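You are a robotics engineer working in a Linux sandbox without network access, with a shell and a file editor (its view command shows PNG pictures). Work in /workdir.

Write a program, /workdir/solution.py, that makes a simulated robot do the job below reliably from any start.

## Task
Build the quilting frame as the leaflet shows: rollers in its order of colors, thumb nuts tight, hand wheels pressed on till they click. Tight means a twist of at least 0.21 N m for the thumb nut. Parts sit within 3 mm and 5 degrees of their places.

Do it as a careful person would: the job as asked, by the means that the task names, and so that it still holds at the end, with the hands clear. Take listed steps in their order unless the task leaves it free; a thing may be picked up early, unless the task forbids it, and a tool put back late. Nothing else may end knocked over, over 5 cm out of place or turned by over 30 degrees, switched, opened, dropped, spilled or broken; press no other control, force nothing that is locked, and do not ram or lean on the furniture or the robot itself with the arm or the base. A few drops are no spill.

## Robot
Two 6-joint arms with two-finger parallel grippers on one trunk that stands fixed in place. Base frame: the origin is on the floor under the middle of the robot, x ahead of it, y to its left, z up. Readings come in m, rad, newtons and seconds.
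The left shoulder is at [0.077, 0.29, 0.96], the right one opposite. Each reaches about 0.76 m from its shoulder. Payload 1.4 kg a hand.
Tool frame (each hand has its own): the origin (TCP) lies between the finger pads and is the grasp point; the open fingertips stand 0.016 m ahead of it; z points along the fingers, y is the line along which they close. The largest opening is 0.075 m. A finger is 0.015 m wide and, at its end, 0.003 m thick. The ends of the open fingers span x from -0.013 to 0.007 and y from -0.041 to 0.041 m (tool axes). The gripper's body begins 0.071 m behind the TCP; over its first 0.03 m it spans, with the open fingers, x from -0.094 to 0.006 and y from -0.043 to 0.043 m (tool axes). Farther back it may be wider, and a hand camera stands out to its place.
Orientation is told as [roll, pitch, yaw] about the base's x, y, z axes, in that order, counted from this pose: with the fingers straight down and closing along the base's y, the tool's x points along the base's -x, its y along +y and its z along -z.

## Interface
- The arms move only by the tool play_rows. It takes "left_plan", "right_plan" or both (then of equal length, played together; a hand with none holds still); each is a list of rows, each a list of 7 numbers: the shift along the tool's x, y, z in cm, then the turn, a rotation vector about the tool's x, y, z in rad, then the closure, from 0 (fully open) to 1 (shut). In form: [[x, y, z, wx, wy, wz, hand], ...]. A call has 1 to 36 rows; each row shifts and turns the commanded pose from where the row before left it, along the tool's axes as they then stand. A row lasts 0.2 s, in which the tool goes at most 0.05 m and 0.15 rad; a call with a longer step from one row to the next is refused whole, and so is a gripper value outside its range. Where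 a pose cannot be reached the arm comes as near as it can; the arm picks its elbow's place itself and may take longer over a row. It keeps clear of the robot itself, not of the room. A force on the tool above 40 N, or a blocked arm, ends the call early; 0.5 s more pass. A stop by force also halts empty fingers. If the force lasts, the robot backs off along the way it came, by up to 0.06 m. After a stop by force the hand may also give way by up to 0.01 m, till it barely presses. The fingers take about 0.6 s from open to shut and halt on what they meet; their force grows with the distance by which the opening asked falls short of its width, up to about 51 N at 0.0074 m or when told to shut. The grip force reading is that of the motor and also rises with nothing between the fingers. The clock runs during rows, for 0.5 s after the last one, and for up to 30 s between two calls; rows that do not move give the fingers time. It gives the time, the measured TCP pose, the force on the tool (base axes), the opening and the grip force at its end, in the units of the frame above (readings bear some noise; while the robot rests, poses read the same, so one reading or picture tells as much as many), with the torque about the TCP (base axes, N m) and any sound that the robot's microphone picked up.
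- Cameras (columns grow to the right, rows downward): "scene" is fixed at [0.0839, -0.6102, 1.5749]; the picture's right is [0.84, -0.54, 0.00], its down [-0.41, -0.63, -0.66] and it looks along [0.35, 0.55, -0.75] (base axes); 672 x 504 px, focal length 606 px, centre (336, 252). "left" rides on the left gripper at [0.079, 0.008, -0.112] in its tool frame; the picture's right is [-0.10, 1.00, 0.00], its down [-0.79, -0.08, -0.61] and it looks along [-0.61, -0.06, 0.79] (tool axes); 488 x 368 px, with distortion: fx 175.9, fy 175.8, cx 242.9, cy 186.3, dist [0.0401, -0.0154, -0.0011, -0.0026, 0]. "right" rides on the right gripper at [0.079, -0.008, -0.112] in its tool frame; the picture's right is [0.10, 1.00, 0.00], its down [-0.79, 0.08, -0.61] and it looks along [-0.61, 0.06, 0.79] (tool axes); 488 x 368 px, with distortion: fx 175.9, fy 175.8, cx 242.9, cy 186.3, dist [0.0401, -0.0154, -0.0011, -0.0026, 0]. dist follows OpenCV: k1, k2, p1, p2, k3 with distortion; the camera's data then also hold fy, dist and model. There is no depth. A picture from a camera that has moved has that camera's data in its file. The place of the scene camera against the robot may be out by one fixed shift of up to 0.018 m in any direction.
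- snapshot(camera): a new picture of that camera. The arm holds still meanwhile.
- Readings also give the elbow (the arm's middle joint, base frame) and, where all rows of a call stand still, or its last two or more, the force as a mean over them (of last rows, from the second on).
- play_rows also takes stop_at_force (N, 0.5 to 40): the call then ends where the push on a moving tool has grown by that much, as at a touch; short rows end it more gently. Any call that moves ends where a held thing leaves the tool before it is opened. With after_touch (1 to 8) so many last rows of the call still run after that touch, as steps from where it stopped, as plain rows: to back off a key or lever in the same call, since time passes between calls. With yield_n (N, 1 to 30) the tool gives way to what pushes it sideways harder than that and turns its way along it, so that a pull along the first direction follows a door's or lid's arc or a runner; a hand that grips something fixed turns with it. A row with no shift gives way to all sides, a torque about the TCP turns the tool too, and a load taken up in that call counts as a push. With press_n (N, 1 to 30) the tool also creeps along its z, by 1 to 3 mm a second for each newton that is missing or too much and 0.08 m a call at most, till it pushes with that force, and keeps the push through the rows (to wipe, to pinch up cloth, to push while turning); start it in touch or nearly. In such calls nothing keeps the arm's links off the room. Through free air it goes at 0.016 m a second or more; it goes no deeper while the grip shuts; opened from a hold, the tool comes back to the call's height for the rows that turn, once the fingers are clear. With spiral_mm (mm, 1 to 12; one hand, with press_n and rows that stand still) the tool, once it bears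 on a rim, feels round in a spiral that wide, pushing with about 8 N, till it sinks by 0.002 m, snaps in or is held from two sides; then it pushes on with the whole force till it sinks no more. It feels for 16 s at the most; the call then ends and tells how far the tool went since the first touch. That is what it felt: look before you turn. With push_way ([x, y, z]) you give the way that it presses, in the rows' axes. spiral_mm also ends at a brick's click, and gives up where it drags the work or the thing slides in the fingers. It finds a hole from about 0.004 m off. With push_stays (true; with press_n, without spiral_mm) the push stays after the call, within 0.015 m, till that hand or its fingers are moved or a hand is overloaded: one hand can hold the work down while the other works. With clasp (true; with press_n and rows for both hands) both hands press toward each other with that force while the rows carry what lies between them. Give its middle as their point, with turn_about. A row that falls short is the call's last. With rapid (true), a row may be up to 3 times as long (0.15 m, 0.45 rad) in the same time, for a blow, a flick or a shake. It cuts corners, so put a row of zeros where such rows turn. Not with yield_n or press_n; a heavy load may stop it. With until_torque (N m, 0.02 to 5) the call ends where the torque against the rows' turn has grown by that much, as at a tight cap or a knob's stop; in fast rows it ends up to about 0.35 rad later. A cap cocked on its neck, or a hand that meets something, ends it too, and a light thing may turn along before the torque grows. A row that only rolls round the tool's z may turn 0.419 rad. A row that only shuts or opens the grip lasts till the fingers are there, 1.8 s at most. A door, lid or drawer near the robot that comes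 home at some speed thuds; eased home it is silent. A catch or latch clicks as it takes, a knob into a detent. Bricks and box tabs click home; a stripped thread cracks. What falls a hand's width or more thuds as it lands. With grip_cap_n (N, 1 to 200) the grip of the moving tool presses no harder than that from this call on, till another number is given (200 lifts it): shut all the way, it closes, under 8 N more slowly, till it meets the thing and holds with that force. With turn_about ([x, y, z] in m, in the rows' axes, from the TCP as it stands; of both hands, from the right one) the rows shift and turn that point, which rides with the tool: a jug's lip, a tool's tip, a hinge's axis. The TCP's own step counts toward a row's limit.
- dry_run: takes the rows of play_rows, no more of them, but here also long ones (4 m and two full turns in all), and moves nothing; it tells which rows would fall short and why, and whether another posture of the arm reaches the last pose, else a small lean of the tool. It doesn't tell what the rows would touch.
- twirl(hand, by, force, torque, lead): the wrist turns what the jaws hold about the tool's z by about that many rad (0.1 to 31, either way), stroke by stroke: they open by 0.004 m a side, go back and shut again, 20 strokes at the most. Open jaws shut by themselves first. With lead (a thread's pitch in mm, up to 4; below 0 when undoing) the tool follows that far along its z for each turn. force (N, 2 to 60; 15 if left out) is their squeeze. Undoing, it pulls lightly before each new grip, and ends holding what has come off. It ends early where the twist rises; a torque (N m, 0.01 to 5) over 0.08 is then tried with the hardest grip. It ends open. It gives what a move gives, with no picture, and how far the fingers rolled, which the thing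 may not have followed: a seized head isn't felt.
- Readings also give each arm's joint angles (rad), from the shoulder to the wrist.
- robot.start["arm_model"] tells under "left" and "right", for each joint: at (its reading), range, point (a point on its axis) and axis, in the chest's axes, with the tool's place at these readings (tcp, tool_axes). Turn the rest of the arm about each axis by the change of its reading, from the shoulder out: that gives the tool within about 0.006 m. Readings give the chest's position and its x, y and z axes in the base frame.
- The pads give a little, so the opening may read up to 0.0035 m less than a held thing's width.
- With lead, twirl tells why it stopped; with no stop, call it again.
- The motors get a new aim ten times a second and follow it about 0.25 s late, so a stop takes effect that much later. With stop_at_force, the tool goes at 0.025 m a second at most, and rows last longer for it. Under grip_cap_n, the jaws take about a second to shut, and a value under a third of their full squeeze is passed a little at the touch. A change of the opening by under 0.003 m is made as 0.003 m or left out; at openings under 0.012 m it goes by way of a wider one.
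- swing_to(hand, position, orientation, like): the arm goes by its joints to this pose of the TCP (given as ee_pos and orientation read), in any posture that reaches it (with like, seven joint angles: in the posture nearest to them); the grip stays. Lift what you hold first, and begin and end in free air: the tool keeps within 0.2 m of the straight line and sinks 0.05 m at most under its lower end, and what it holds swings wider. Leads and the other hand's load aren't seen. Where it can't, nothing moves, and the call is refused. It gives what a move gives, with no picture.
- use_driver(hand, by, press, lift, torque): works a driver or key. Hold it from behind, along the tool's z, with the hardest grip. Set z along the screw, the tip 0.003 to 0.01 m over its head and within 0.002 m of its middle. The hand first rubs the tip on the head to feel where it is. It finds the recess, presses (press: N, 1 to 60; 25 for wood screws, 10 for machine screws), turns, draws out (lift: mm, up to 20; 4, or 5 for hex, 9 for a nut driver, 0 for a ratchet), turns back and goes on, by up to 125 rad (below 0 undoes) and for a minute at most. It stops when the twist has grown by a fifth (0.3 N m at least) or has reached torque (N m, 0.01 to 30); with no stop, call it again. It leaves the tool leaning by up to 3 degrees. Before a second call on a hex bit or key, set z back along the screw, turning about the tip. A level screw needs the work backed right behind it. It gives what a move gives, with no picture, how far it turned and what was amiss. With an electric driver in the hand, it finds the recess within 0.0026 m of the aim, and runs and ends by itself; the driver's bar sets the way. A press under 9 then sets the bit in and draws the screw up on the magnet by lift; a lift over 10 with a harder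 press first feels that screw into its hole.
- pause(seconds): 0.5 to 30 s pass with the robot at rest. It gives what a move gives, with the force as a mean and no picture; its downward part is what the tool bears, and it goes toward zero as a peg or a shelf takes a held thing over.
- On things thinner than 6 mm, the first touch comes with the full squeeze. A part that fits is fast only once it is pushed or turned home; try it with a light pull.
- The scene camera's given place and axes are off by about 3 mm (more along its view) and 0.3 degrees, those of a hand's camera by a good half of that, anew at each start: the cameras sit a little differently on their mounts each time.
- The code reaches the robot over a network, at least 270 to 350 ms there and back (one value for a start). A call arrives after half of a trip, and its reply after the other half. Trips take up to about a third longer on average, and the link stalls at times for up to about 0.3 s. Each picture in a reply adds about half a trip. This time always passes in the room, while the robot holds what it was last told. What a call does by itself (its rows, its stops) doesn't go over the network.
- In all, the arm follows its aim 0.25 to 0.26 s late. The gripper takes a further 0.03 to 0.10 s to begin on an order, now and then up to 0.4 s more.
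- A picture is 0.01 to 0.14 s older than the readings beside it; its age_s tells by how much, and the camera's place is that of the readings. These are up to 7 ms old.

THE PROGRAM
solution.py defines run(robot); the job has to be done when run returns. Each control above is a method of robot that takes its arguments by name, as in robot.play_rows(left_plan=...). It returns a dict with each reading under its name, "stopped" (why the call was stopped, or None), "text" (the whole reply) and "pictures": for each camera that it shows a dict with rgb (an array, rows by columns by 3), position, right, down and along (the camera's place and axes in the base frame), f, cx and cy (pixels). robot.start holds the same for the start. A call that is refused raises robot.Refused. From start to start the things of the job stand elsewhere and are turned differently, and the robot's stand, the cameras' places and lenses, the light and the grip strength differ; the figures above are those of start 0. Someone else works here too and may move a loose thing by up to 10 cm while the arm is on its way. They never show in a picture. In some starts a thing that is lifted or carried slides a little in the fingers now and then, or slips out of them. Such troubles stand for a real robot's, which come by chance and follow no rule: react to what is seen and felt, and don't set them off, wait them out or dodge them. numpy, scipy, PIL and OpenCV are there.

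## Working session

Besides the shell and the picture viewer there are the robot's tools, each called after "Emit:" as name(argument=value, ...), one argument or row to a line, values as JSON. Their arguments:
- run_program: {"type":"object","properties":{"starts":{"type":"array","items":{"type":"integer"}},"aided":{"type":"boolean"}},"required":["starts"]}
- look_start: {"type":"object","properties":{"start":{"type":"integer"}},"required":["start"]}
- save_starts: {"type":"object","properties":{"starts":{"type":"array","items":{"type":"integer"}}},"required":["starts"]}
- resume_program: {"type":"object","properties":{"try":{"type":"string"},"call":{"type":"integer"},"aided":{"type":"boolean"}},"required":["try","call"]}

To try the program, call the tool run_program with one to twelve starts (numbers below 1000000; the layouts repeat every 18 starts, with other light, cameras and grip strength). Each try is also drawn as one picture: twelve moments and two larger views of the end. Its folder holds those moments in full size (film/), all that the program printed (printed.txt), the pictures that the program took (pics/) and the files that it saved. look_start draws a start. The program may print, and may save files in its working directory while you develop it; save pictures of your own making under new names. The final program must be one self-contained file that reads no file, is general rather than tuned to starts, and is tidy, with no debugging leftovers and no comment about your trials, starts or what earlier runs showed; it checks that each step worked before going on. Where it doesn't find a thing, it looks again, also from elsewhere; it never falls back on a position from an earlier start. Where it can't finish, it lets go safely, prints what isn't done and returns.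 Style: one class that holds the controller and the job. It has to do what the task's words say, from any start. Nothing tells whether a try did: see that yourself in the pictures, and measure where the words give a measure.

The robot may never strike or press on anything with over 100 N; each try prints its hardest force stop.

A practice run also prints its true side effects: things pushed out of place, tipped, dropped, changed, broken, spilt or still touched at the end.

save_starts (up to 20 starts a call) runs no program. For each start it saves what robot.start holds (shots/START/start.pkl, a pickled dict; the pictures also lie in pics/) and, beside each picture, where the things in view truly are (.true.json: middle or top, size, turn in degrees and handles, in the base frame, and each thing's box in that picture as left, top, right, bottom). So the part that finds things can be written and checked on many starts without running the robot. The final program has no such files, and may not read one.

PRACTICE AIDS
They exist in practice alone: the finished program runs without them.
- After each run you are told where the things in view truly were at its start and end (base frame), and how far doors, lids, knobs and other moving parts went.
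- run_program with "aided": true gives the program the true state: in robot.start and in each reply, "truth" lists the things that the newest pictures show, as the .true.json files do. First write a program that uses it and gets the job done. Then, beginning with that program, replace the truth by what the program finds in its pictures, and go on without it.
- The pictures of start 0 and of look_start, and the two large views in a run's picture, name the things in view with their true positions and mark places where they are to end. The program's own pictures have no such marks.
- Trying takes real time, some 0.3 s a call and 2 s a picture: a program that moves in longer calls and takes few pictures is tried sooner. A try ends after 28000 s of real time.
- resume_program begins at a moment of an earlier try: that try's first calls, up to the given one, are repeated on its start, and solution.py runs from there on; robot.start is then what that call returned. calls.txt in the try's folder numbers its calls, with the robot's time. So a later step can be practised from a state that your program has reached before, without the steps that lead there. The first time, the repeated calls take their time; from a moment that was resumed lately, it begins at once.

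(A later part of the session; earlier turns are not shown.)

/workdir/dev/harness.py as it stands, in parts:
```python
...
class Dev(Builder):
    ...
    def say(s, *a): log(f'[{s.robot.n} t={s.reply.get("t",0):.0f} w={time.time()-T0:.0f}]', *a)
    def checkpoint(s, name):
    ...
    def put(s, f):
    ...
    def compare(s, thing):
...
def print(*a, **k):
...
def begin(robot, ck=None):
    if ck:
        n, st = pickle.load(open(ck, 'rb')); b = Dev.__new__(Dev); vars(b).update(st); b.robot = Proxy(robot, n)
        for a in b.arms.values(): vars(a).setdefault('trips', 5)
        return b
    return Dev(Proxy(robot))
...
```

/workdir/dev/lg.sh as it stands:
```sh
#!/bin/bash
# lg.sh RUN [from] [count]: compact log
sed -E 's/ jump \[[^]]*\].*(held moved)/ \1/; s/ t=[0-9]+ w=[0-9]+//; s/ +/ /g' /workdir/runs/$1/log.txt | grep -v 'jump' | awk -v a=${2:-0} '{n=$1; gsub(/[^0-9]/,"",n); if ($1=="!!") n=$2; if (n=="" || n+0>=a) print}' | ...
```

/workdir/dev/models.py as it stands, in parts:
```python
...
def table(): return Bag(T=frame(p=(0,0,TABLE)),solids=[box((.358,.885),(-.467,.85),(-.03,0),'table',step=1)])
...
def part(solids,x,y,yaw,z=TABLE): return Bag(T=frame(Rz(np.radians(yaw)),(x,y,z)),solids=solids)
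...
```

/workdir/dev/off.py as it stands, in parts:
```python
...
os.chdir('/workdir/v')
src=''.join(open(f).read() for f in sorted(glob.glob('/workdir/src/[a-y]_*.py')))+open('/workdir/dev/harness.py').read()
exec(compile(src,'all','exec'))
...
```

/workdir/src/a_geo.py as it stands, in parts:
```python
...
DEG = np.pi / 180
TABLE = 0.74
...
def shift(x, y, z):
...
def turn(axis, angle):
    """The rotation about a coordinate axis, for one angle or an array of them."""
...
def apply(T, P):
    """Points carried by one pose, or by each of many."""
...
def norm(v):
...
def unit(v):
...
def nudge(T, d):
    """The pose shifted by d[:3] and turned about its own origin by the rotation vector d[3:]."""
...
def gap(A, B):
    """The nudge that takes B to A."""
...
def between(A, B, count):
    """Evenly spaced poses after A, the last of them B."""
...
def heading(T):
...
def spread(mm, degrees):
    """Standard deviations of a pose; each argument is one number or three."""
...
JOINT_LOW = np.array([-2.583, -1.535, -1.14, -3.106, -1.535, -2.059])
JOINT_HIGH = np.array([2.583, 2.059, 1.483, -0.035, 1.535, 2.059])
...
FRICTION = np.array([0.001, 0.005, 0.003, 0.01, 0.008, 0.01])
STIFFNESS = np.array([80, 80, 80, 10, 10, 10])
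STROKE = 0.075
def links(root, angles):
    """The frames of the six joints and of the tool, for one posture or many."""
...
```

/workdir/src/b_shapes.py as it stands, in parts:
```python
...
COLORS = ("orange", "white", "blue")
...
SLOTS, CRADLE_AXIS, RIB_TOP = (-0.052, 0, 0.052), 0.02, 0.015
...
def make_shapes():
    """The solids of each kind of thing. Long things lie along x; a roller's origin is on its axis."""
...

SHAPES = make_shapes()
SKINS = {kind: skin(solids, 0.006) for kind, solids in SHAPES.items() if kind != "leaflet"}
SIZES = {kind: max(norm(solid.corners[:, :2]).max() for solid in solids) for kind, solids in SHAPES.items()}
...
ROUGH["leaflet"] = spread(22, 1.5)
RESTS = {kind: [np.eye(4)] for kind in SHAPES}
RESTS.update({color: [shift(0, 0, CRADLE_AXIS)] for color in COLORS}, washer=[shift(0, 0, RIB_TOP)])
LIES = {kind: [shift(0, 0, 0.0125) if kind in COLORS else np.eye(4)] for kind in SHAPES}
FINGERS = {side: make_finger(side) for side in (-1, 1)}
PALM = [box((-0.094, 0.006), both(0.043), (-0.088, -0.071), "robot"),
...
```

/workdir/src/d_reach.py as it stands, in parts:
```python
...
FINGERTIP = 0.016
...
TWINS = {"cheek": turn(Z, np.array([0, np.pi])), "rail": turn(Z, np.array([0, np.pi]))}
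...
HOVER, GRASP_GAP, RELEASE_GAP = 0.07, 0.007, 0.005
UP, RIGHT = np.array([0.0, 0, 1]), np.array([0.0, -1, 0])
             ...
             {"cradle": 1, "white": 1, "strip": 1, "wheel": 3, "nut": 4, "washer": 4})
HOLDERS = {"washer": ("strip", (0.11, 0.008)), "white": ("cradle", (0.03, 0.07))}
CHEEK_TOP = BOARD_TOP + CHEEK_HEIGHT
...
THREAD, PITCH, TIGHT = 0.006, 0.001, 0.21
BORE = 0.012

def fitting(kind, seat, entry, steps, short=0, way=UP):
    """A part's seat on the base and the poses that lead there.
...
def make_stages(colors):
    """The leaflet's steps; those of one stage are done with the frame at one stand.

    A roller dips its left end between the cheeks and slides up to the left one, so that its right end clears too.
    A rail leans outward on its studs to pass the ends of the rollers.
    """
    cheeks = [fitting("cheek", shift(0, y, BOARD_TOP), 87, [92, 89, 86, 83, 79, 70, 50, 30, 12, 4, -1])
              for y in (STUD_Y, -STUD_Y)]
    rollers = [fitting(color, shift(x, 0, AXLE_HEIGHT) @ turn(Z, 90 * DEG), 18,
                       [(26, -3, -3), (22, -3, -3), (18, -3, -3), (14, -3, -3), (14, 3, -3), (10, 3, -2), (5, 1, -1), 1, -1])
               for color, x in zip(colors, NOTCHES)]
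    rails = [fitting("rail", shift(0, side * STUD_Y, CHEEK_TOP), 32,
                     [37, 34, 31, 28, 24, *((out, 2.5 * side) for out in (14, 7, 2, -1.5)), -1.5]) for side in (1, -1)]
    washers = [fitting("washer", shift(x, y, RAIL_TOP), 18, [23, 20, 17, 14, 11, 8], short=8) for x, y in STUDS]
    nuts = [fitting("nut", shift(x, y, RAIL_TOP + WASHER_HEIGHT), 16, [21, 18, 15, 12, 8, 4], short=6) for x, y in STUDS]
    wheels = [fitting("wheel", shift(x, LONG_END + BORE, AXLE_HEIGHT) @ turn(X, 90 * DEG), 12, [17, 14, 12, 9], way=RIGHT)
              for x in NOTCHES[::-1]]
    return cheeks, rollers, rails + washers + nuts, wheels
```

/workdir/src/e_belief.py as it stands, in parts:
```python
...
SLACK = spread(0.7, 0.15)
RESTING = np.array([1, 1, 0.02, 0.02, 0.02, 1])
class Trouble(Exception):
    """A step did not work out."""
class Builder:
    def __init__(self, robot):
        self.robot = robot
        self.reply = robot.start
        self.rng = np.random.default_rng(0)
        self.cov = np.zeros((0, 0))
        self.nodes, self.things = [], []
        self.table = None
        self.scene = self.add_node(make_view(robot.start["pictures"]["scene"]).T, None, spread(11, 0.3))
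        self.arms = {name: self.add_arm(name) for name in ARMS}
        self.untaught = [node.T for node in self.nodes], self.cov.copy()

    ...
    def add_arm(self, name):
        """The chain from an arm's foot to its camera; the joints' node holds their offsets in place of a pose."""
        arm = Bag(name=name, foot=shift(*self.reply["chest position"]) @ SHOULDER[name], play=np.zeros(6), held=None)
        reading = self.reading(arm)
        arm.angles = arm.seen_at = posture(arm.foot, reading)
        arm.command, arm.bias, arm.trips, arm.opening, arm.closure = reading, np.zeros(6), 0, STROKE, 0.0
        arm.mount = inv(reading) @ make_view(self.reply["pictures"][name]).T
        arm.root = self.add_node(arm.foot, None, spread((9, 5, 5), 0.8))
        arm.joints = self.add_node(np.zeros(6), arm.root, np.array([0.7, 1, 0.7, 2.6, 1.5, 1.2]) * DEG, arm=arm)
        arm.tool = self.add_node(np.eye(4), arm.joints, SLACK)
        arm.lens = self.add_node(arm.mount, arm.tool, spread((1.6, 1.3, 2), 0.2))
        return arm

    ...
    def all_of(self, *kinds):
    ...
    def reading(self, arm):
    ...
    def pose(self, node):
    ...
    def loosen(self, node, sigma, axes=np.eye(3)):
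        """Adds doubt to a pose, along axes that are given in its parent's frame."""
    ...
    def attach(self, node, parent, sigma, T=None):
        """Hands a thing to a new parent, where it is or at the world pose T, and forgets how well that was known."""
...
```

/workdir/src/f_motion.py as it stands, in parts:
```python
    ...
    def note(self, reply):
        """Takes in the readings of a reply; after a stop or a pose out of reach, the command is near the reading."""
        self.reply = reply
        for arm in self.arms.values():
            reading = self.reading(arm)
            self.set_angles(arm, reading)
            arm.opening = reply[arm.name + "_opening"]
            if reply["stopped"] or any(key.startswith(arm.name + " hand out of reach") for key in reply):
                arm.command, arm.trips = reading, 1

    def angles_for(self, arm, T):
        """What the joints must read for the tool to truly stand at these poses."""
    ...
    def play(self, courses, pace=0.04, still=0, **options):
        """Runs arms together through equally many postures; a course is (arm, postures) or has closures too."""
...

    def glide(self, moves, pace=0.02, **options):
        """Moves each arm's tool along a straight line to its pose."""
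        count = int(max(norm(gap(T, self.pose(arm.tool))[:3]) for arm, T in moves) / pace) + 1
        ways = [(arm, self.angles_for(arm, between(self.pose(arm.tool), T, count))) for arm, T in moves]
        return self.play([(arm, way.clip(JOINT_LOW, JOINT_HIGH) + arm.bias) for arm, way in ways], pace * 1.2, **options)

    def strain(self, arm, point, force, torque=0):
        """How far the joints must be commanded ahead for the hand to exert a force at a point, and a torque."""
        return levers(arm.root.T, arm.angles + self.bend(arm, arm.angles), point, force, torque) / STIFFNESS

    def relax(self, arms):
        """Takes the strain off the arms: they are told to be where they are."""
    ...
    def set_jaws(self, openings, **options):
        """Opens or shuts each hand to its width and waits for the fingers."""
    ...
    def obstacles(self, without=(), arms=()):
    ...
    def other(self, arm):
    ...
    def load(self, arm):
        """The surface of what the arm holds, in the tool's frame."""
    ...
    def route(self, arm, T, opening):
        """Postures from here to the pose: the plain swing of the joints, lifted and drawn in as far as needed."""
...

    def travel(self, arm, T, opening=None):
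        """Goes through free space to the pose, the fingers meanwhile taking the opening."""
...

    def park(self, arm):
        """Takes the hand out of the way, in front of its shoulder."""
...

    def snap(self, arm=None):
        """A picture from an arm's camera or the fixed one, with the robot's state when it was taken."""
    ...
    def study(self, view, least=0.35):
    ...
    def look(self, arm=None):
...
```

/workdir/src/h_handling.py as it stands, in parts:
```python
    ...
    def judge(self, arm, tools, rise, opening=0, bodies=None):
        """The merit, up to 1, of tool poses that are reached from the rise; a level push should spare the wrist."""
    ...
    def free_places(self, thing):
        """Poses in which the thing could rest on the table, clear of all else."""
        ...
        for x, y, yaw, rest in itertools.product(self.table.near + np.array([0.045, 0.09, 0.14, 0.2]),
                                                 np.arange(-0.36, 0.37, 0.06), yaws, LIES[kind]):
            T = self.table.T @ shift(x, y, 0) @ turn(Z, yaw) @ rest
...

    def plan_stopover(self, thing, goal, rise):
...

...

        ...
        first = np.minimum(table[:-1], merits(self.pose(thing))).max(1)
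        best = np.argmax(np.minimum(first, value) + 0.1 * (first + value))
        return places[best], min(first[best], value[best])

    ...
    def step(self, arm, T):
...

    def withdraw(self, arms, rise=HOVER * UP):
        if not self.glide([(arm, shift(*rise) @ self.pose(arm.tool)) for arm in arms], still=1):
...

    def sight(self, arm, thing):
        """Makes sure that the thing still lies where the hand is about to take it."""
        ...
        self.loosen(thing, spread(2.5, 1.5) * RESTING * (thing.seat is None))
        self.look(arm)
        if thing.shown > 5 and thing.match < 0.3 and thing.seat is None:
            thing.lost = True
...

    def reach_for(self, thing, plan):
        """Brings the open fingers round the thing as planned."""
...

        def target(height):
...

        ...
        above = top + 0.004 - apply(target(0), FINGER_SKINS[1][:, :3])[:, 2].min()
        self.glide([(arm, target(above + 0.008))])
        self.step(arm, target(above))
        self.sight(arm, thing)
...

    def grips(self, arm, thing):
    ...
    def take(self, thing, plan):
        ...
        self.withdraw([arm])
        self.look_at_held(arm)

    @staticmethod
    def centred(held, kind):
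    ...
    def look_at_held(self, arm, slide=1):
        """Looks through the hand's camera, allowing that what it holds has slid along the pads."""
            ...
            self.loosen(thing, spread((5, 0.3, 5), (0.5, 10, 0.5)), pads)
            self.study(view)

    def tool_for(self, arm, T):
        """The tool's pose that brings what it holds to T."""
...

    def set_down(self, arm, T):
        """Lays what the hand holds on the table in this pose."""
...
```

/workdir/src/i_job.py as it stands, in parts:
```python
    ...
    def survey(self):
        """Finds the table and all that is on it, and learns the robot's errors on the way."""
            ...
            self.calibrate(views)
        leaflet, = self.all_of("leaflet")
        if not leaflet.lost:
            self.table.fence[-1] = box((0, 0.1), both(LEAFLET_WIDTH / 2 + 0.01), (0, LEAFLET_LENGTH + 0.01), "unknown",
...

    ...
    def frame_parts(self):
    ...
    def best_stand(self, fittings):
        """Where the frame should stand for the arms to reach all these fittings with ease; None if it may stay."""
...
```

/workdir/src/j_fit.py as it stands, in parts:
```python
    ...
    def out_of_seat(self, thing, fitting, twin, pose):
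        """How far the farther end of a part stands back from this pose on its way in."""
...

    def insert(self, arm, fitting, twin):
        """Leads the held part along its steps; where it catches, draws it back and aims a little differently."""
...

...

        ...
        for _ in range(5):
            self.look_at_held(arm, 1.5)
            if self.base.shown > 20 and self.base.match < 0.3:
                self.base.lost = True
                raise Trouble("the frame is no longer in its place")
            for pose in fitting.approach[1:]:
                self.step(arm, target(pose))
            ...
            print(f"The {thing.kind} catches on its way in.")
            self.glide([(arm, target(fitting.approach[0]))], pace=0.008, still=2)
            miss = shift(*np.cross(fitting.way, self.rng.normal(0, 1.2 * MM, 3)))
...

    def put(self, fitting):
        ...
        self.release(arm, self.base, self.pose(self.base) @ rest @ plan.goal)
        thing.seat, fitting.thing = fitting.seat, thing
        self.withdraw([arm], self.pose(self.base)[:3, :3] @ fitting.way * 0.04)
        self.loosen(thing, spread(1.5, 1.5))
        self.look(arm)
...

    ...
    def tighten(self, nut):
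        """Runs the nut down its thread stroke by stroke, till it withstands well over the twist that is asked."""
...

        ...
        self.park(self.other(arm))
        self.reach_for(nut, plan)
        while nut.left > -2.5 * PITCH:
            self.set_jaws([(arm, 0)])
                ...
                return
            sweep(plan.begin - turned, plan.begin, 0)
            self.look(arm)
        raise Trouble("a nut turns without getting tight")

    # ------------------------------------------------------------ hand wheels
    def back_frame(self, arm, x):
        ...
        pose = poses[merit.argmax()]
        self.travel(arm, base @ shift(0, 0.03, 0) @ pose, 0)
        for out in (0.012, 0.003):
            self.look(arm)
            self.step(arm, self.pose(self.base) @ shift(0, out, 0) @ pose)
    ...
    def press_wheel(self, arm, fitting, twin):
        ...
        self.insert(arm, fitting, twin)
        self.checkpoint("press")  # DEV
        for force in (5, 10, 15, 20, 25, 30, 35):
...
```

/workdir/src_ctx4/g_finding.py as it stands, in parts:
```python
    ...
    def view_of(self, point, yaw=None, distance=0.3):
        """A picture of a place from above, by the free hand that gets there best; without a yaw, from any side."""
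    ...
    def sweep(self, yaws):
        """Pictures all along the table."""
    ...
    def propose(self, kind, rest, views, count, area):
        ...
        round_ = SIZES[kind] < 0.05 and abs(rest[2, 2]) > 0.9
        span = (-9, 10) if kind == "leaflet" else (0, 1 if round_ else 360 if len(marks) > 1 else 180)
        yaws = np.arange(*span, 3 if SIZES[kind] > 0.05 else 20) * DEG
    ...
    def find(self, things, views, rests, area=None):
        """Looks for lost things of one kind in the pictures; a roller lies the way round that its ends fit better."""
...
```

View /workdir/v/a.png

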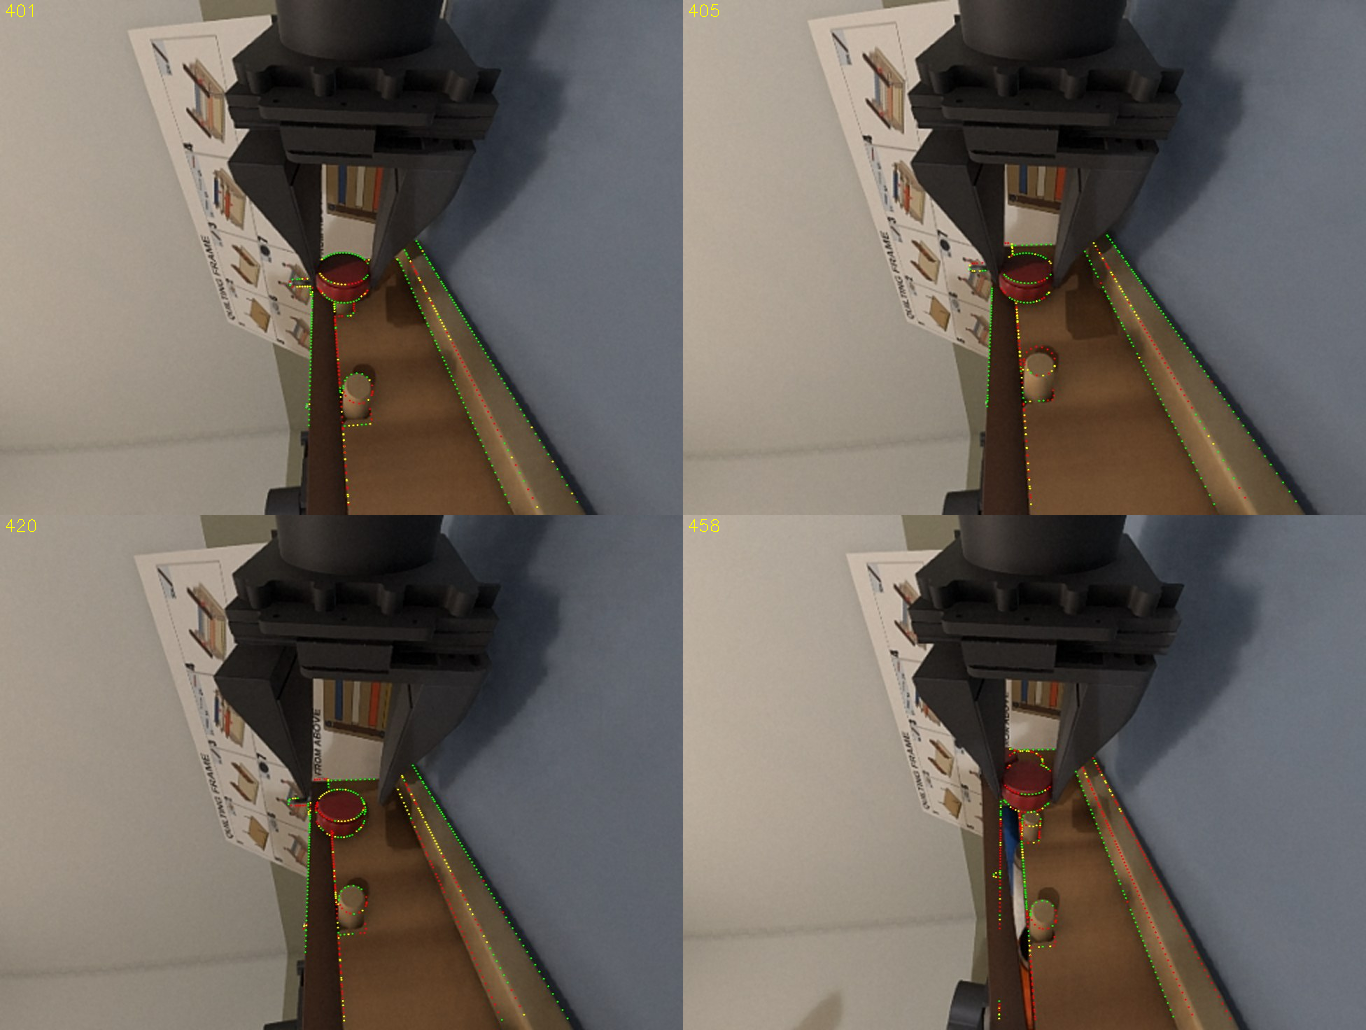

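```bash
cd /workdir
python3 - <<'P'
def sub(f,*pairs):
    s=open(f).read()
    for a,b in pairs:
        assert a in s,(f,a); s=s.replace(a,b)
    open(f,'w').write(s)
open('/workdir/dev/ed.py','w').write('''def sub(f,*pairs):
    f='/workdir/'+f;s=open(f).read()
    for a,b in pairs:
        assert s.count(a)>=1,(f,a); s=s.replace(a,b)
    open(f,'w').write(s)
def cut(f,a,b,new):
    f='/workdir/'+f;s=open(f).read();i=s.index(a);j=s.index(b,i) if b else len(s)
    open(f,'w').write(s[:i]+new+s[j:])
''')
exec(open('/workdir/dev/ed.py').read())
sub('src/a_geo.py',("[80, 80, 80, 10, 10, 10]","[350, 350, 350, 40, 30, 10]"))
sub('src/d_reach.py',("BORE = 0.012","BORE = 0.014"),("turn(X, 90 * DEG), 12, [17, 14, 12, 9], way=RIGHT)","turn(X, 90 * DEG), 14, [18, 15, 13, 10, 7, 3], way=RIGHT)"))
sub('src/e_belief.py',("self.table = None","self.table, self.heard = None, \"\""),
 ("arm.mount = inv","arm.way_out = None\n        arm.mount = inv"))
sub('src/f_motion.py',("        self.reply = reply\n","        self.reply, self.heard = reply, self.heard + str(reply.get(\"heard\", \"\"))\n"),
 ("arm.command, arm.trips = reading, 1","arm.command, arm.trips = reading, 0"))
cut('src/f_motion.py','    def travel(','    def park(','''    def run_free(self, courses, pace):
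        """Runs courses through free air; where the arms then come to rest tells what they are commanded to."""
        rests = []
        for arm, postures, *_ in courses:
            rests.append(arm.angles)
            for angles in postures:
                rests[-1] = np.clip(rests[-1], angles - FRICTION, angles + FRICTION)
        if not self.play(courses, pace, still=3):
            raise Trouble(f"an arm was stopped on its way: {self.reply['stopped']}")
        for (arm, *_), rest in zip(courses, rests):
            arm.trips, arm.bias, arm.way_out = arm.trips + 1, np.zeros(6), None
            drift = gap(self.reading(arm), links(arm.foot, rest)[-1])
            arm.command = nudge(arm.command, drift * (1 if norm(drift[:3]) > 0.008 else max(1 / arm.trips, 0.2)))

    def travel(self, arm, T, opening=None):
        """Goes through free space to the pose, the fingers meanwhile taking the opening."""
        closure = arm.closure if opening is None else np.clip(1 - opening / STROKE, 0, 1)
        way = self.route(arm, T, max(arm.opening, opening or 0))
        self.run_free([(arm, way, [arm.closure] * (len(way) // 2) + [closure] * (len(way) - len(way) // 2))], 0.045)

    def withdraw(self, arms):
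        """Draws the hands straight back out of the work, the way they came."""
        moves = [(arm, shift(*arm.way_out) @ self.pose(arm.tool)) for arm in arms if arm.way_out is not None]
        for _ in range(2):
            if any(norm(gap(T, self.pose(arm.tool))[:3]) > 0.009 for arm, T in moves):
                self.run_free(self.straight(moves, 0.015), 0.018)

''')
cut('src/f_motion.py','    def glide(','    def strain(','''    def straight(self, moves, pace):
        """The courses that take each arm's tool along a straight line to its pose."""
        count = int(max(norm(gap(T, self.pose(arm.tool))[:3]) for arm, T in moves) / pace) + 1
        return [(arm, self.angles_for(arm, between(self.pose(arm.tool), T, count)).clip(JOINT_LOW, JOINT_HIGH) + arm.bias)
                for arm, T in moves]

    def glide(self, arm, T, pace=0.02, still=0):
        if not self.play(self.straight([(arm, T)], pace), 1.2 * pace, still):
            raise Trouble(f"the {arm.name} hand was stopped: {self.reply['stopped']}")

''')
cut('src/h_handling.py','    def withdraw(','    def sight(','')
sub('src/h_handling.py',("        self.glide([(arm, target(above + 0.008))])\n","        arm.way_out = HOVER * UP\n        self.glide(arm, target(above + 0.008))\n"),
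 ("        self.look_at_held(arm)\n        for height in (0.012","        self.look_at_held(arm)\n        arm.way_out = HOVER * UP\n        for height in (0.012"),
 ("+ 0.1 * (first + value))","+ 0.1 * (first + value) - 0.3 * norm(gaps))"),
 ("        best = np.argmax(np.minimum(first","        gaps = np.array(places)[:, :3, 3] - self.pose(thing)[:3, 3]\n        best = np.argmax(np.minimum(first"))
sub('src/j_fit.py',('''            self.look_at_held(arm, 1.5)
            if self.base.shown > 20 and self.base.match < 0.3:
                self.base.lost = True
                raise Trouble("the frame is no longer in its place")
''','''            self.check_frame(self.look_at_held(arm, 1.5))
            arm.way_out = self.pose(self.base)[:3, :3] @ fitting.way * (fitting.entry + 0.035)
'''),("self.glide([(arm, target(fitting.approach[0]))], pace=0.008, still=2)","self.glide(arm, target(fitting.approach[0]), pace=0.008, still=2)"),
("        self.withdraw([arm], self.pose(self.base)[:3, :3] @ fitting.way * 0.04)\n","        arm.way_out = 0.05 * unit(arm.way_out)\n        self.withdraw([arm])\n"),
("    def insert(",'''    def check_frame(self, view):
        """Makes sure that the picture shows the frame where it is believed to be."""
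        for sigma in (spread(8, 3), None):
            parts = [part for part in self.frame_parts() if not part.lost]
            if sum((part.match - 0.3) * part.shown for part in parts) > -6:
                return
            if sigma is not None:
                self.loosen(self.base, sigma * RESTING)
                self.study(view)
        self.base.lost = True
        raise Trouble("the frame is no longer in its place")

    def insert('''),
("        self.travel(arm, base @ shift(0, 0.03, 0) @ pose, 0)\n","        self.travel(arm, base @ shift(0, 0.03, 0) @ pose, 0)\n        arm.way_out = base[:3, :3] @ RIGHT * -0.03\n"),
("            self.look(arm)\n            self.step(arm, self.pose(self.base) @ shift(0, out","            self.check_frame(self.look(arm))\n            self.step(arm, self.pose(self.base) @ shift(0, out"),
("        self.reach_for(nut, plan)\n","        self.reach_for(nut, plan)\n"),
("            sweep(plan.begin - turned, plan.begin, 0)\n            self.look(arm)\n","            sweep(plan.begin - turned, plan.begin, 0)\n            self.loosen(self.base, spread(0.7, 0.3) * RESTING)\n            self.check_frame(self.look(arm))\n"),
("        thing.seat, fitting.thing = fitting.seat, thing\n","        thing.seat, thing.left, fitting.thing = fitting.seat, THREAD, thing\n"),
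)
cut('src/j_fit.py','        self.checkpoint("press")',None,'''        self.heard = ""
        for force in (6, 12, 17, 22, 26, 30, 33, 36):
            base = self.pose(self.base)
            push = -force * base[:3, :3] @ fitting.way
            goal = self.tool_for(arm, base @ fitting.seat @ twin)
            courses = [(arm, [self.angles_for(arm, goal) + self.strain(arm, self.pose(wheel)[:3, 3], push)])]
            if backing is not None:
                tip = apply(self.pose(helper.tool), (0, 0, FINGERTIP))
                courses.append((helper, [self.angles_for(helper, base @ backing) + self.strain(helper, tip, -push)]))
            going = self.play(courses, pace=0.003, still=2)
            self.say("press", force, "out %.1f" % (1e3 * self.out_of_seat(wheel, fitting, twin, fitting.seat)), self.reply["right_ft_force"], self.reply["left_ft_force"], (gap(self.pose(arm.tool), goal) * U).round(1), backing is not None and (gap(self.pose(helper.tool), base @ backing) * U).round(1))  # DEV
            clicked = "snap" in self.heard or "click" in self.heard
            if clicked or not going or norm(gap(self.pose(arm.tool), goal)[:3]) > 0.015:
                break
        self.relax([arm, helper])
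        self.loosen(self.base, spread(2, 0.7) * RESTING)
        self.withdraw([helper])
        self.look_at_held(arm)
        if not clicked:
            raise Trouble("the wheel does not click")

    # ------------------------------------------------------------ the whole job

    def lose(self, arm):
        """Takes note that what the hand held has fallen."""
        self.attach(arm.held, None, SLACK)
        arm.held.lost, arm.held = True, None

    def free_hands(self):
        """Gets both hands out of the work and empty; what they still hold goes back on the table."""
        for arm in self.arms.values():
            if arm.held and not self.grips(arm, arm.held):
                self.lose(arm)
            if not arm.held and arm.closure == 1 and arm.opening > 0.005:
                self.relax([arm])
                self.set_jaws([(arm, arm.opening + 2 * RELEASE_GAP)])
            self.withdraw([arm])
        for arm in self.arms.values():
            if arm.held:
                self.park(self.other(arm))
                self.put_aside(arm)

    def put_aside(self, arm):
        thing, bodies = arm.held, self.obstacles()
        poses = np.concatenate([T @ TWINS[thing.kind] for T in self.free_places(thing)])
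        merit = self.judge(arm, self.tool_for(arm, poses), HOVER * UP, arm.opening + 2 * RELEASE_GAP, bodies)
        self.set_down(arm, poses[np.argmax(merit - 0.3 * norm(poses[:, :3, 3] - self.pose(thing)[:3, 3]))])

    def find_again(self, thing):
        """Looks for a lost thing, first round the place where it was last and then all over the table."""
        views = []
        for wide in (False, True, True):
            if wide:
                fresh = self.sweep(self.rng.uniform(-0.5, 0.5, 6))
            else:
                point = np.r_[self.pose(thing)[:2, 3], TABLE]
                fresh = [self.view_of(point, yaw) for yaw in (-0.5, 0.5)]
                for arm in self.arms.values():
                    self.park(arm)
                fresh.append(self.snap())
            views += [self.study(view) for view in fresh]
            self.find([thing], views, RESTS[thing.kind])
            if not thing.lost:
                return

    def recover(self):
        self.free_hands()
        for thing in self.things:
            if thing.lost and thing.kind in PARTS:
                self.find_again(thing)

    def persist(self, action, *arguments, tries=7):
        """Does a step; after a mishap it puts things in order and tries again."""
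        for attempt in range(tries):
            try:
                if attempt:
                    self.recover()
                return action(*arguments)
            except Trouble as trouble:
                print(f"Mishap: {trouble}.")
                if attempt == tries - 1:
                    raise

    def arrange(self, stage):
        self.slide_frame(self.best_stand(stage))

    def install(self, fitting):
        if fitting.thing is None or fitting.thing.seat is None:
            self.put(fitting)
        if fitting.kind == "nut":
            self.tighten(fitting.thing)
        fitting.done = True
''')
sub('src/h_handling.py',("            self.study(view)\n","            self.study(view)\n        return view\n"))
sub('src/d_reach.py',("HOLDERS =","PARTS = (\"base\", \"cheek\", *COLORS, \"rail\", \"washer\", \"nut\", \"wheel\")\nHOLDERS ="))
sub('src/b_shapes.py',('''RESTS = {kind: [np.eye(4)] for kind in SHAPES}
RESTS.update({color: [shift(0, 0, CRADLE_AXIS)] for color in COLORS}, washer=[shift(0, 0, RIB_TOP)])
LIES = {kind: [shift(0, 0, 0.0125) if kind in COLORS else np.eye(4)] for kind in SHAPES}
''','''LIES = {kind: [resting(solids, roll) for roll in ROLLS.get(kind, (0,))] for kind, solids in SHAPES.items()}
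RESTS = {kind: [shift(0, 0, CRADLE_AXIS)] * (kind in COLORS) + [shift(0, 0, RIB_TOP)] * (kind == "washer") + poses
         for kind, poses in LIES.items()}
'''),("SHAPES = make_shapes()\n",'''def resting(solids, roll):
    """The pose of a thing that lies on the table, rolled by this many degrees."""
    T = turn(X, roll * DEG)
    return shift(0, 0, -min(apply(T, solid.corners)[:, 2].min() for solid in solids)) @ T


ROLLS = {"cheek": (0, 90, 180), "rail": (0, 90), "nut": (0, 90, 180), "wheel": (0, 90, 180)}
SHAPES = make_shapes()
'''),("RESTS = {kind: [shift","LIES.update(base=[np.eye(4)], leaflet=[np.eye(4)])\nRESTS = {kind: [shift"))
sub('src/h_handling.py',("yaws, LIES[kind]):","yaws, LIES[kind][:1]):"))
sub('src/g_finding.py',("360 if len(marks) > 1 else 180","360 if len(marks) > 1 or abs(rest[2, 2]) < 0.9 else 180"))
sub('src/i_job.py',("        leaflet, = self.all_of(\"leaflet\")\n","        self.home = self.pose(self.base)\n        leaflet, = self.all_of(\"leaflet\")\n"))
sub('dev/harness.py',("vars(a).setdefault('trips', 5)","vars(a).setdefault('trips', 5); vars(a).setdefault('way_out', None); vars(b).setdefault('heard', '')"),
("    def set_down(","""    def find_again(s, t):
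        s.checkpoint('lost%d' % s.robot.n); super().find_again(t); s.say('FIND', t.kind, 'lost' if t.lost else (t.T[:3,3], t.T[2,:3]), ['%.2f/%.2f' % (o.match, o.merit) for o in s.offers[:4]]); s.compare(t)
    def slide_frame(s, T):
        s.say('SLIDE', T is not None and (T[:2,3], round(heading(T)/DEG)), sorted([round(m, 2) for m, _ in getattr(s, 'options', [])])[-1:]); super().slide_frame(T); s.compare(s.base)
    def set_down("""))
P
cat > dev/x5.py <<'E'
def script(b):
    if not b.things:
        b.survey();b.say('lost',[t.kind for t in b.things if t.lost]);b.stages=make_stages(COLORS);b.checkpoint('survey')
    k=0
    for si,stage in enumerate(b.stages):
        for i,f in enumerate(stage):
            k+=1
            if f.done: continue
            if k>STOP: return
            if i==0 and si==3: b.persist(b.slide_frame,b.home)
            if i==0 and si>0: b.persist(b.arrange,stage)
            b.persist(b.install,f,tries=4);b.checkpoint('k%d'%k)
    for a in b.arms.values(): b.park(a)
    print('all done')
STOP=99
E
dev/mk.sh dev/x5.py
```

```text
(no output)
```

Emit:
run_program(
  starts=[1,3,5,6],
  aided=true,
)

```text
start 1: the program ran to its end; ended at 1008 s after 476 calls; force stops 0; side effects: none; picture: runs/023_start1/film.png
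truly, at the start (base frame, m): frame base middle [0.542, -0.01, 0.792], turned -93.0 degrees; side cheek middle [0.496, -0.189, 0.767], turned -89.0 degrees; cap rail middle [0.538, -0.312, 0.747], turned -87.0 degrees; side cheek middle [0.56, -0.253, 0.767], turned -86.0 degrees; cap rail middle [0.593, -0.366, 0.747], turned -86.0 degrees; orange roller middle [0.563, 0.167, 0.76], turned -90.0 degrees; white roller middle [0.563, 0.271, 0.76], turned -90.0 degrees; blue roller middle [0.563, 0.219, 0.76], turned -90.0 degrees; washer middle [0.431, 0.463, 0.756], turned -6.0 degrees; washer middle [0.484, 0.457, 0.756], turned -6.0 degrees; washer middle [0.538, 0.451, 0.756], turned -6.0 degrees; washer middle [0.592, 0.445, 0.756], turned -6.0 degrees; hand wheel middle [0.467, 0.345, 0.749], turned -3.0 degrees; hand wheel middle [0.552, 0.38, 0.749], turned 14.0 degrees; hand wheel middle [0.705, 0.339, 0.749], turned 6.0 degrees; thumb nut middle [0.428, -0.396, 0.748], turned -2.0 degrees
truly, at the end (base frame, m): frame base middle [0.499, -0.032, 0.792], turned -101.0 degrees; side cheek middle [0.516, 0.068, 0.785], turned -101.0 degrees; cap rail middle [0.516, 0.068, 0.82], turned -100.0 degrees; side cheek middle [0.482, -0.13, 0.785], turned -100.0 degrees; cap rail middle [0.481, -0.13, 0.82], turned -100.0 degrees; orange roller middle [0.441, -0.027, 0.806], turned -10.0 degrees; white roller middle [0.498, -0.037, 0.806], turned -10.0 degrees; blue roller middle [0.554, -0.047, 0.806], turned -10.0 degrees; washer middle [0.431, 0.463, 0.756], turned -6.0 degrees; washer middle [0.425, 0.084, 0.828], turned -27.0 degrees; washer middle [0.572, -0.147, 0.828], turned -51.0 degrees; washer middle [0.609, 0.05, 0.828], turned -54.0 degrees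; hand wheel middle [0.467, 0.345, 0.749], turned -3.0 degrees; hand wheel middle [0.552, 0.38, 0.749], turned 14.0 degrees; hand wheel middle [0.705, 0.339, 0.749], turned 6.0 degrees; thumb nut middle [0.428, -0.396, 0.748], turned -2.0 degrees
The rail catches on its way in.
The rail catches on its way in.
The washer catches on its way in.
Mishap: no washer is to be found.
Mishap: an arm was stopped on its way: stopped in row 27 (right hand): the arm was blocked (arm near the robot's body); the commanded pose is now the measured one.
Mishap: no washer is to be found.
Mishap: no washer is to be found.
=4);b.checkpoint('k%d'%k)
    ~~~~~~~~~^^^^^^^^^^^^^^^^^^^^^
  File "solution.py", line 1770, in persist
    return action(*arguments)
  File "solution.py", line 1781, in install
    self.put(fitting)
    ~~~~~~~~^^^^^^^^^
  File "solution.py", line 1830, in put
    s.say('PUT', f.kind, f.seat[:3,3]); super().put(f); s.say('SEATED', f.kind, 'out %.1f match %.2f shown %.0f' % (s.seated[0]*1e3, *s.seated[1:])); s.compare(f.thing)
                                        ~~~~~~~~~~~^^^
  File "solution.py", line 1595, in put
    plan = self.fetch(fitting)
  File "solution.py", line 1531, in fetch
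    raise Trouble(f"no {fitting.kind} is to be found")
<run_path>.Trouble: no washer is to be found

start 3: the program ran to its end; ended at 2204 s after 1132 calls; force stops 1, the hardest at 40 N; side effects: none; picture: runs/023_start3/film.png
truly, at the start (base frame, m): frame base middle [0.549, 0.003, 0.792], turned -91.0 degrees; side cheek middle [0.494, -0.178, 0.767], turned -97.0 degrees; cap rail middle [0.554, -0.317, 0.747], turned -89.0 degrees; side cheek middle [0.513, -0.233, 0.767], turned -94.0 degrees; cap rail middle [0.571, -0.368, 0.747], turned -86.0 degrees; orange roller middle [0.587, 0.177, 0.76], turned -92.0 degrees; white roller middle [0.591, 0.281, 0.76], turned -92.0 degrees; blue roller middle [0.589, 0.229, 0.76], turned -92.0 degrees; washer middle [0.444, 0.427, 0.756], turned 11.0 degrees; washer middle [0.497, 0.437, 0.756], turned 11.0 degrees; washer middle [0.55, 0.448, 0.756], turned 11.0 degrees; washer middle [0.603, 0.459, 0.756], turned 11.0 degrees; hand wheel middle [0.425, 0.254, 0.749], turned 28.0 degrees; hand wheel middle [0.493, 0.347, 0.749], turned 21.0 degrees; hand wheel middle [0.665, 0.365, 0.749], turned 20.0 degrees; thumb nut middle [0.399, -0.421, 0.748], turned 13.0 degrees
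truly, at the end (base frame, m): frame base middle [0.502, -0.002, 0.792], turned -101.0 degrees; side cheek middle [0.52, 0.098, 0.785], turned -101.0 degrees; cap rail middle [0.52, 0.097, 0.82], turned -101.0 degrees; side cheek middle [0.484, -0.1, 0.785], turned -100.0 degrees; cap rail middle [0.482, -0.1, 0.82], turned -101.0 degrees; orange roller middle [0.444, 0.002, 0.806], turned -11.0 degrees; white roller middle [0.5, -0.009, 0.806], turned -11.0 degrees; blue roller middle [0.558, -0.019, 0.806], turned -11.0 degrees; washer middle [0.43, 0.115, 0.828], turned -39.0 degrees; washer middle [0.392, -0.083, 0.828], turned -20.0 degrees; washer middle [0.612, 0.08, 0.828], turned -43.0 degrees; washer middle [0.573, -0.117, 0.828], turned -19.0 degrees; hand wheel middle [0.425, 0.254, 0.749], turned 28.0 degrees; hand wheel middle [0.493, 0.347, 0.749], turned 21.0 degrees; hand wheel middle [0.665, 0.365, 0.749], turned 20.0 degrees; thumb nut middle [0.399, -0.421, 0.748], turned 13.0 degrees
The rail catches on its way in.
The rail catches on its way in.
The rail catches on its way in.
The rail catches on its way in.
The rail catches on its way in.
Mishap: the rail does not go in.
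The rail catches on its way in.
The rail catches on its way in.
The rail catches on its way in.
The rail catches on its way in.
The rail catches on its way in.
Mishap: the rail does not go in.
Mishap: an arm was stopped on its way: stopped in row 24 (right hand): the force on the tool passed its limit at 40 N (the readings are from after the stop); the commanded pose is now the measured one.
Mishap: a nut turns without getting tight.
Mishap: the left arm finds no free way.
Mishap: the left arm finds no free way.
Mishap: the left arm finds no free way.
    return action(*arguments)
  File "solution.py", line 1783, in install
    self.tighten(fitting.thing)
    ~~~~~~~~~~~~^^^^^^^^^^^^^^^
  File "solution.py", line 1648, in tighten
    self.reach_for(nut, plan)
    ~~~~~~~~~~~~~~^^^^^^^^^^^
  File "solution.py", line 1336, in reach_for
    self.travel(arm, target(HOVER), GRASPS[thing.kind].width + 2 * GRASP_GAP)
    ~~~~~~~~~~~^^^^^^^^^^^^^^^^^^^^^^^^^^^^^^^^^^^^^^^^^^^^^^^^^^^^^^^^^^^^^^
  File "solution.py", line 1035, in travel
    way = self.route(arm, T, max(arm.opening, opening or 0))
  File "solution.py", line 1015, in route
    raise Trouble(f"the {arm.name} arm finds no free way")
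<run_path>.Trouble: the left arm finds no free way

start 5: the program ran to its end; ended at 970 s after 454 calls; force stops 0; side effects: none; picture: runs/023_start5/film.png
truly, at the start (base frame, m): frame base middle [0.555, -0.01, 0.792], turned -89.0 degrees; side cheek middle [0.505, -0.174, 0.767], turned -91.0 degrees; cap rail middle [0.485, -0.292, 0.747], turned -82.0 degrees; side cheek middle [0.557, -0.227, 0.767], turned -97.0 degrees; cap rail middle [0.589, -0.362, 0.747], turned -97.0 degrees; orange roller middle [0.523, 0.174, 0.76], turned -87.0 degrees; white roller middle [0.518, 0.278, 0.76], turned -87.0 degrees; blue roller middle [0.52, 0.226, 0.76], turned -87.0 degrees; washer middle [0.513, 0.403, 0.756], turned 7.0 degrees; washer middle [0.567, 0.409, 0.756], turned 7.0 degrees; washer middle [0.621, 0.416, 0.756], turned 7.0 degrees; washer middle [0.674, 0.422, 0.756], turned 7.0 degrees; hand wheel middle [0.451, 0.374, 0.749], turned 12.0 degrees; hand wheel middle [0.532, 0.343, 0.749], turned -10.0 degrees; hand wheel middle [0.706, 0.32, 0.749], turned 15.0 degrees; thumb nut middle [0.409, -0.393, 0.748], turned -7.0 degrees
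truly, at the end (base frame, m): frame base middle [0.499, -0.012, 0.792], turned -98.0 degrees; side cheek middle [0.484, -0.11, 0.785], turned -99.0 degrees; cap rail middle [0.484, -0.111, 0.82], turned -98.0 degrees; side cheek middle [0.513, 0.089, 0.785], turned -98.0 degrees; cap rail middle [0.513, 0.088, 0.82], turned -98.0 degrees; orange roller middle [0.441, -0.008, 0.806], turned -8.0 degrees; white roller middle [0.498, -0.017, 0.806], turned -8.0 degrees; blue roller middle [0.555, -0.025, 0.806], turned -8.0 degrees; washer middle [0.606, 0.074, 0.828], turned -21.0 degrees; washer middle [0.576, -0.124, 0.828], turned -32.0 degrees; washer middle [0.422, 0.1, 0.828], turned -32.0 degrees; washer middle [0.393, -0.097, 0.828], turned -22.0 degrees; hand wheel middle [0.451, 0.374, 0.749], turned 12.0 degrees; hand wheel middle [0.532, 0.343, 0.749], turned -10.0 degrees; hand wheel middle [0.706, 0.32, 0.749], turned 15.0 degrees; thumb nut middle [0.409, -0.393, 0.748], turned -7.0 degrees
The rail catches on its way in.
The washer catches on its way in.
The washer catches on its way in.
The nut catches on its way in.
Mishap: the left arm finds no free way.
Mishap: the left arm finds no free way.
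Mishap: the left arm finds no free way.
Mishap: the left arm finds no free way.
    return action(*arguments)
  File "solution.py", line 1783, in install
    self.tighten(fitting.thing)
    ~~~~~~~~~~~~^^^^^^^^^^^^^^^
  File "solution.py", line 1648, in tighten
    self.reach_for(nut, plan)
    ~~~~~~~~~~~~~~^^^^^^^^^^^
  File "solution.py", line 1336, in reach_for
    self.travel(arm, target(HOVER), GRASPS[thing.kind].width + 2 * GRASP_GAP)
    ~~~~~~~~~~~^^^^^^^^^^^^^^^^^^^^^^^^^^^^^^^^^^^^^^^^^^^^^^^^^^^^^^^^^^^^^^
  File "solution.py", line 1035, in travel
    way = self.route(arm, T, max(arm.opening, opening or 0))
  File "solution.py", line 1015, in route
    raise Trouble(f"the {arm.name} arm finds no free way")
<run_path>.Trouble: the left arm finds no free way

start 6: the program ran to its end; ended at 1190 s after 547 calls; force stops 0; side effects: none; picture: runs/023_start6/film.png
truly, at the start (base frame, m): frame base middle [0.539, -0.027, 0.792], turned -95.0 degrees; side cheek middle [0.51, -0.189, 0.767], turned -89.0 degrees; cap rail middle [0.573, -0.314, 0.747], turned -90.0 degrees; side cheek middle [0.509, -0.252, 0.767], turned -82.0 degrees; cap rail middle [0.576, -0.355, 0.747], turned -91.0 degrees; orange roller middle [0.573, 0.173, 0.76], turned -92.0 degrees; white roller middle [0.577, 0.277, 0.76], turned -92.0 degrees; blue roller middle [0.575, 0.225, 0.76], turned -92.0 degrees; washer middle [0.446, 0.404, 0.756], turned 12.0 degrees; washer middle [0.498, 0.416, 0.756], turned 12.0 degrees; washer middle [0.551, 0.428, 0.756], turned 12.0 degrees; washer middle [0.604, 0.439, 0.756], turned 12.0 degrees; hand wheel middle [0.465, 0.34, 0.749], turned -3.0 degrees; hand wheel middle [0.545, 0.336, 0.749], turned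 -3.0 degrees; hand wheel middle [0.759, 0.214, 0.749], turned 10.0 degrees; thumb nut middle [0.42, -0.359, 0.748], turned 23.0 degrees
truly, at the end (base frame, m): frame base middle [0.47, -0.025, 0.792], turned -91.0 degrees; side cheek middle [0.472, 0.075, 0.785], turned -91.0 degrees; cap rail middle [0.472, 0.076, 0.82], turned -91.0 degrees; side cheek middle [0.467, -0.125, 0.785], turned -91.0 degrees; cap rail middle [0.469, -0.125, 0.82], turned -91.0 degrees; orange roller middle [0.411, -0.031, 0.806], turned -2.0 degrees; white roller middle [0.47, -0.032, 0.806], turned -1.0 degrees; blue roller middle [0.527, -0.032, 0.806], turned -1.0 degrees; washer middle [0.38, 0.077, 0.828], turned -39.0 degrees; washer middle [0.545, 0.073, 0.828], turned -88.0 degrees; washer middle [0.566, 0.073, 0.829], turned -29.0 degrees; washer middle [0.561, -0.126, 0.828], turned -16.0 degrees; hand wheel middle [0.465, 0.34, 0.749], turned -3.0 degrees; hand wheel middle [0.545, 0.336, 0.749], turned -3.0 degrees; hand wheel middle [0.759, 0.214, 0.749], turned 10.0 degrees; thumb nut middle [0.42, -0.359, 0.748], turned 23.0 degrees
Mishap: the rail is no longer in its place.
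Mishap: the rail is no longer in its place.
The washer catches on its way in.
The washer catches on its way in.
Mishap: the washer has slipped from the fingers.
Mishap: no washer is to be found.
Mishap: no washer is to be found.
Mishap: no washer is to be found.
Mishap: no washer is to be found.
=4);b.checkpoint('k%d'%k)
    ~~~~~~~~~^^^^^^^^^^^^^^^^^^^^^
  File "solution.py", line 1770, in persist
    return action(*arguments)
  File "solution.py", line 1781, in install
    self.put(fitting)
    ~~~~~~~~^^^^^^^^^
  File "solution.py", line 1830, in put
    s.say('PUT', f.kind, f.seat[:3,3]); super().put(f); s.say('SEATED', f.kind, 'out %.1f match %.2f shown %.0f' % (s.seated[0]*1e3, *s.seated[1:])); s.compare(f.thing)
                                        ~~~~~~~~~~~^^^
  File "solution.py", line 1595, in put
    plan = self.fetch(fitting)
  File "solution.py", line 1531, in fetch
    raise Trouble(f"no {fitting.kind} is to be found")
<run_path>.Trouble: no washer is to be found
```

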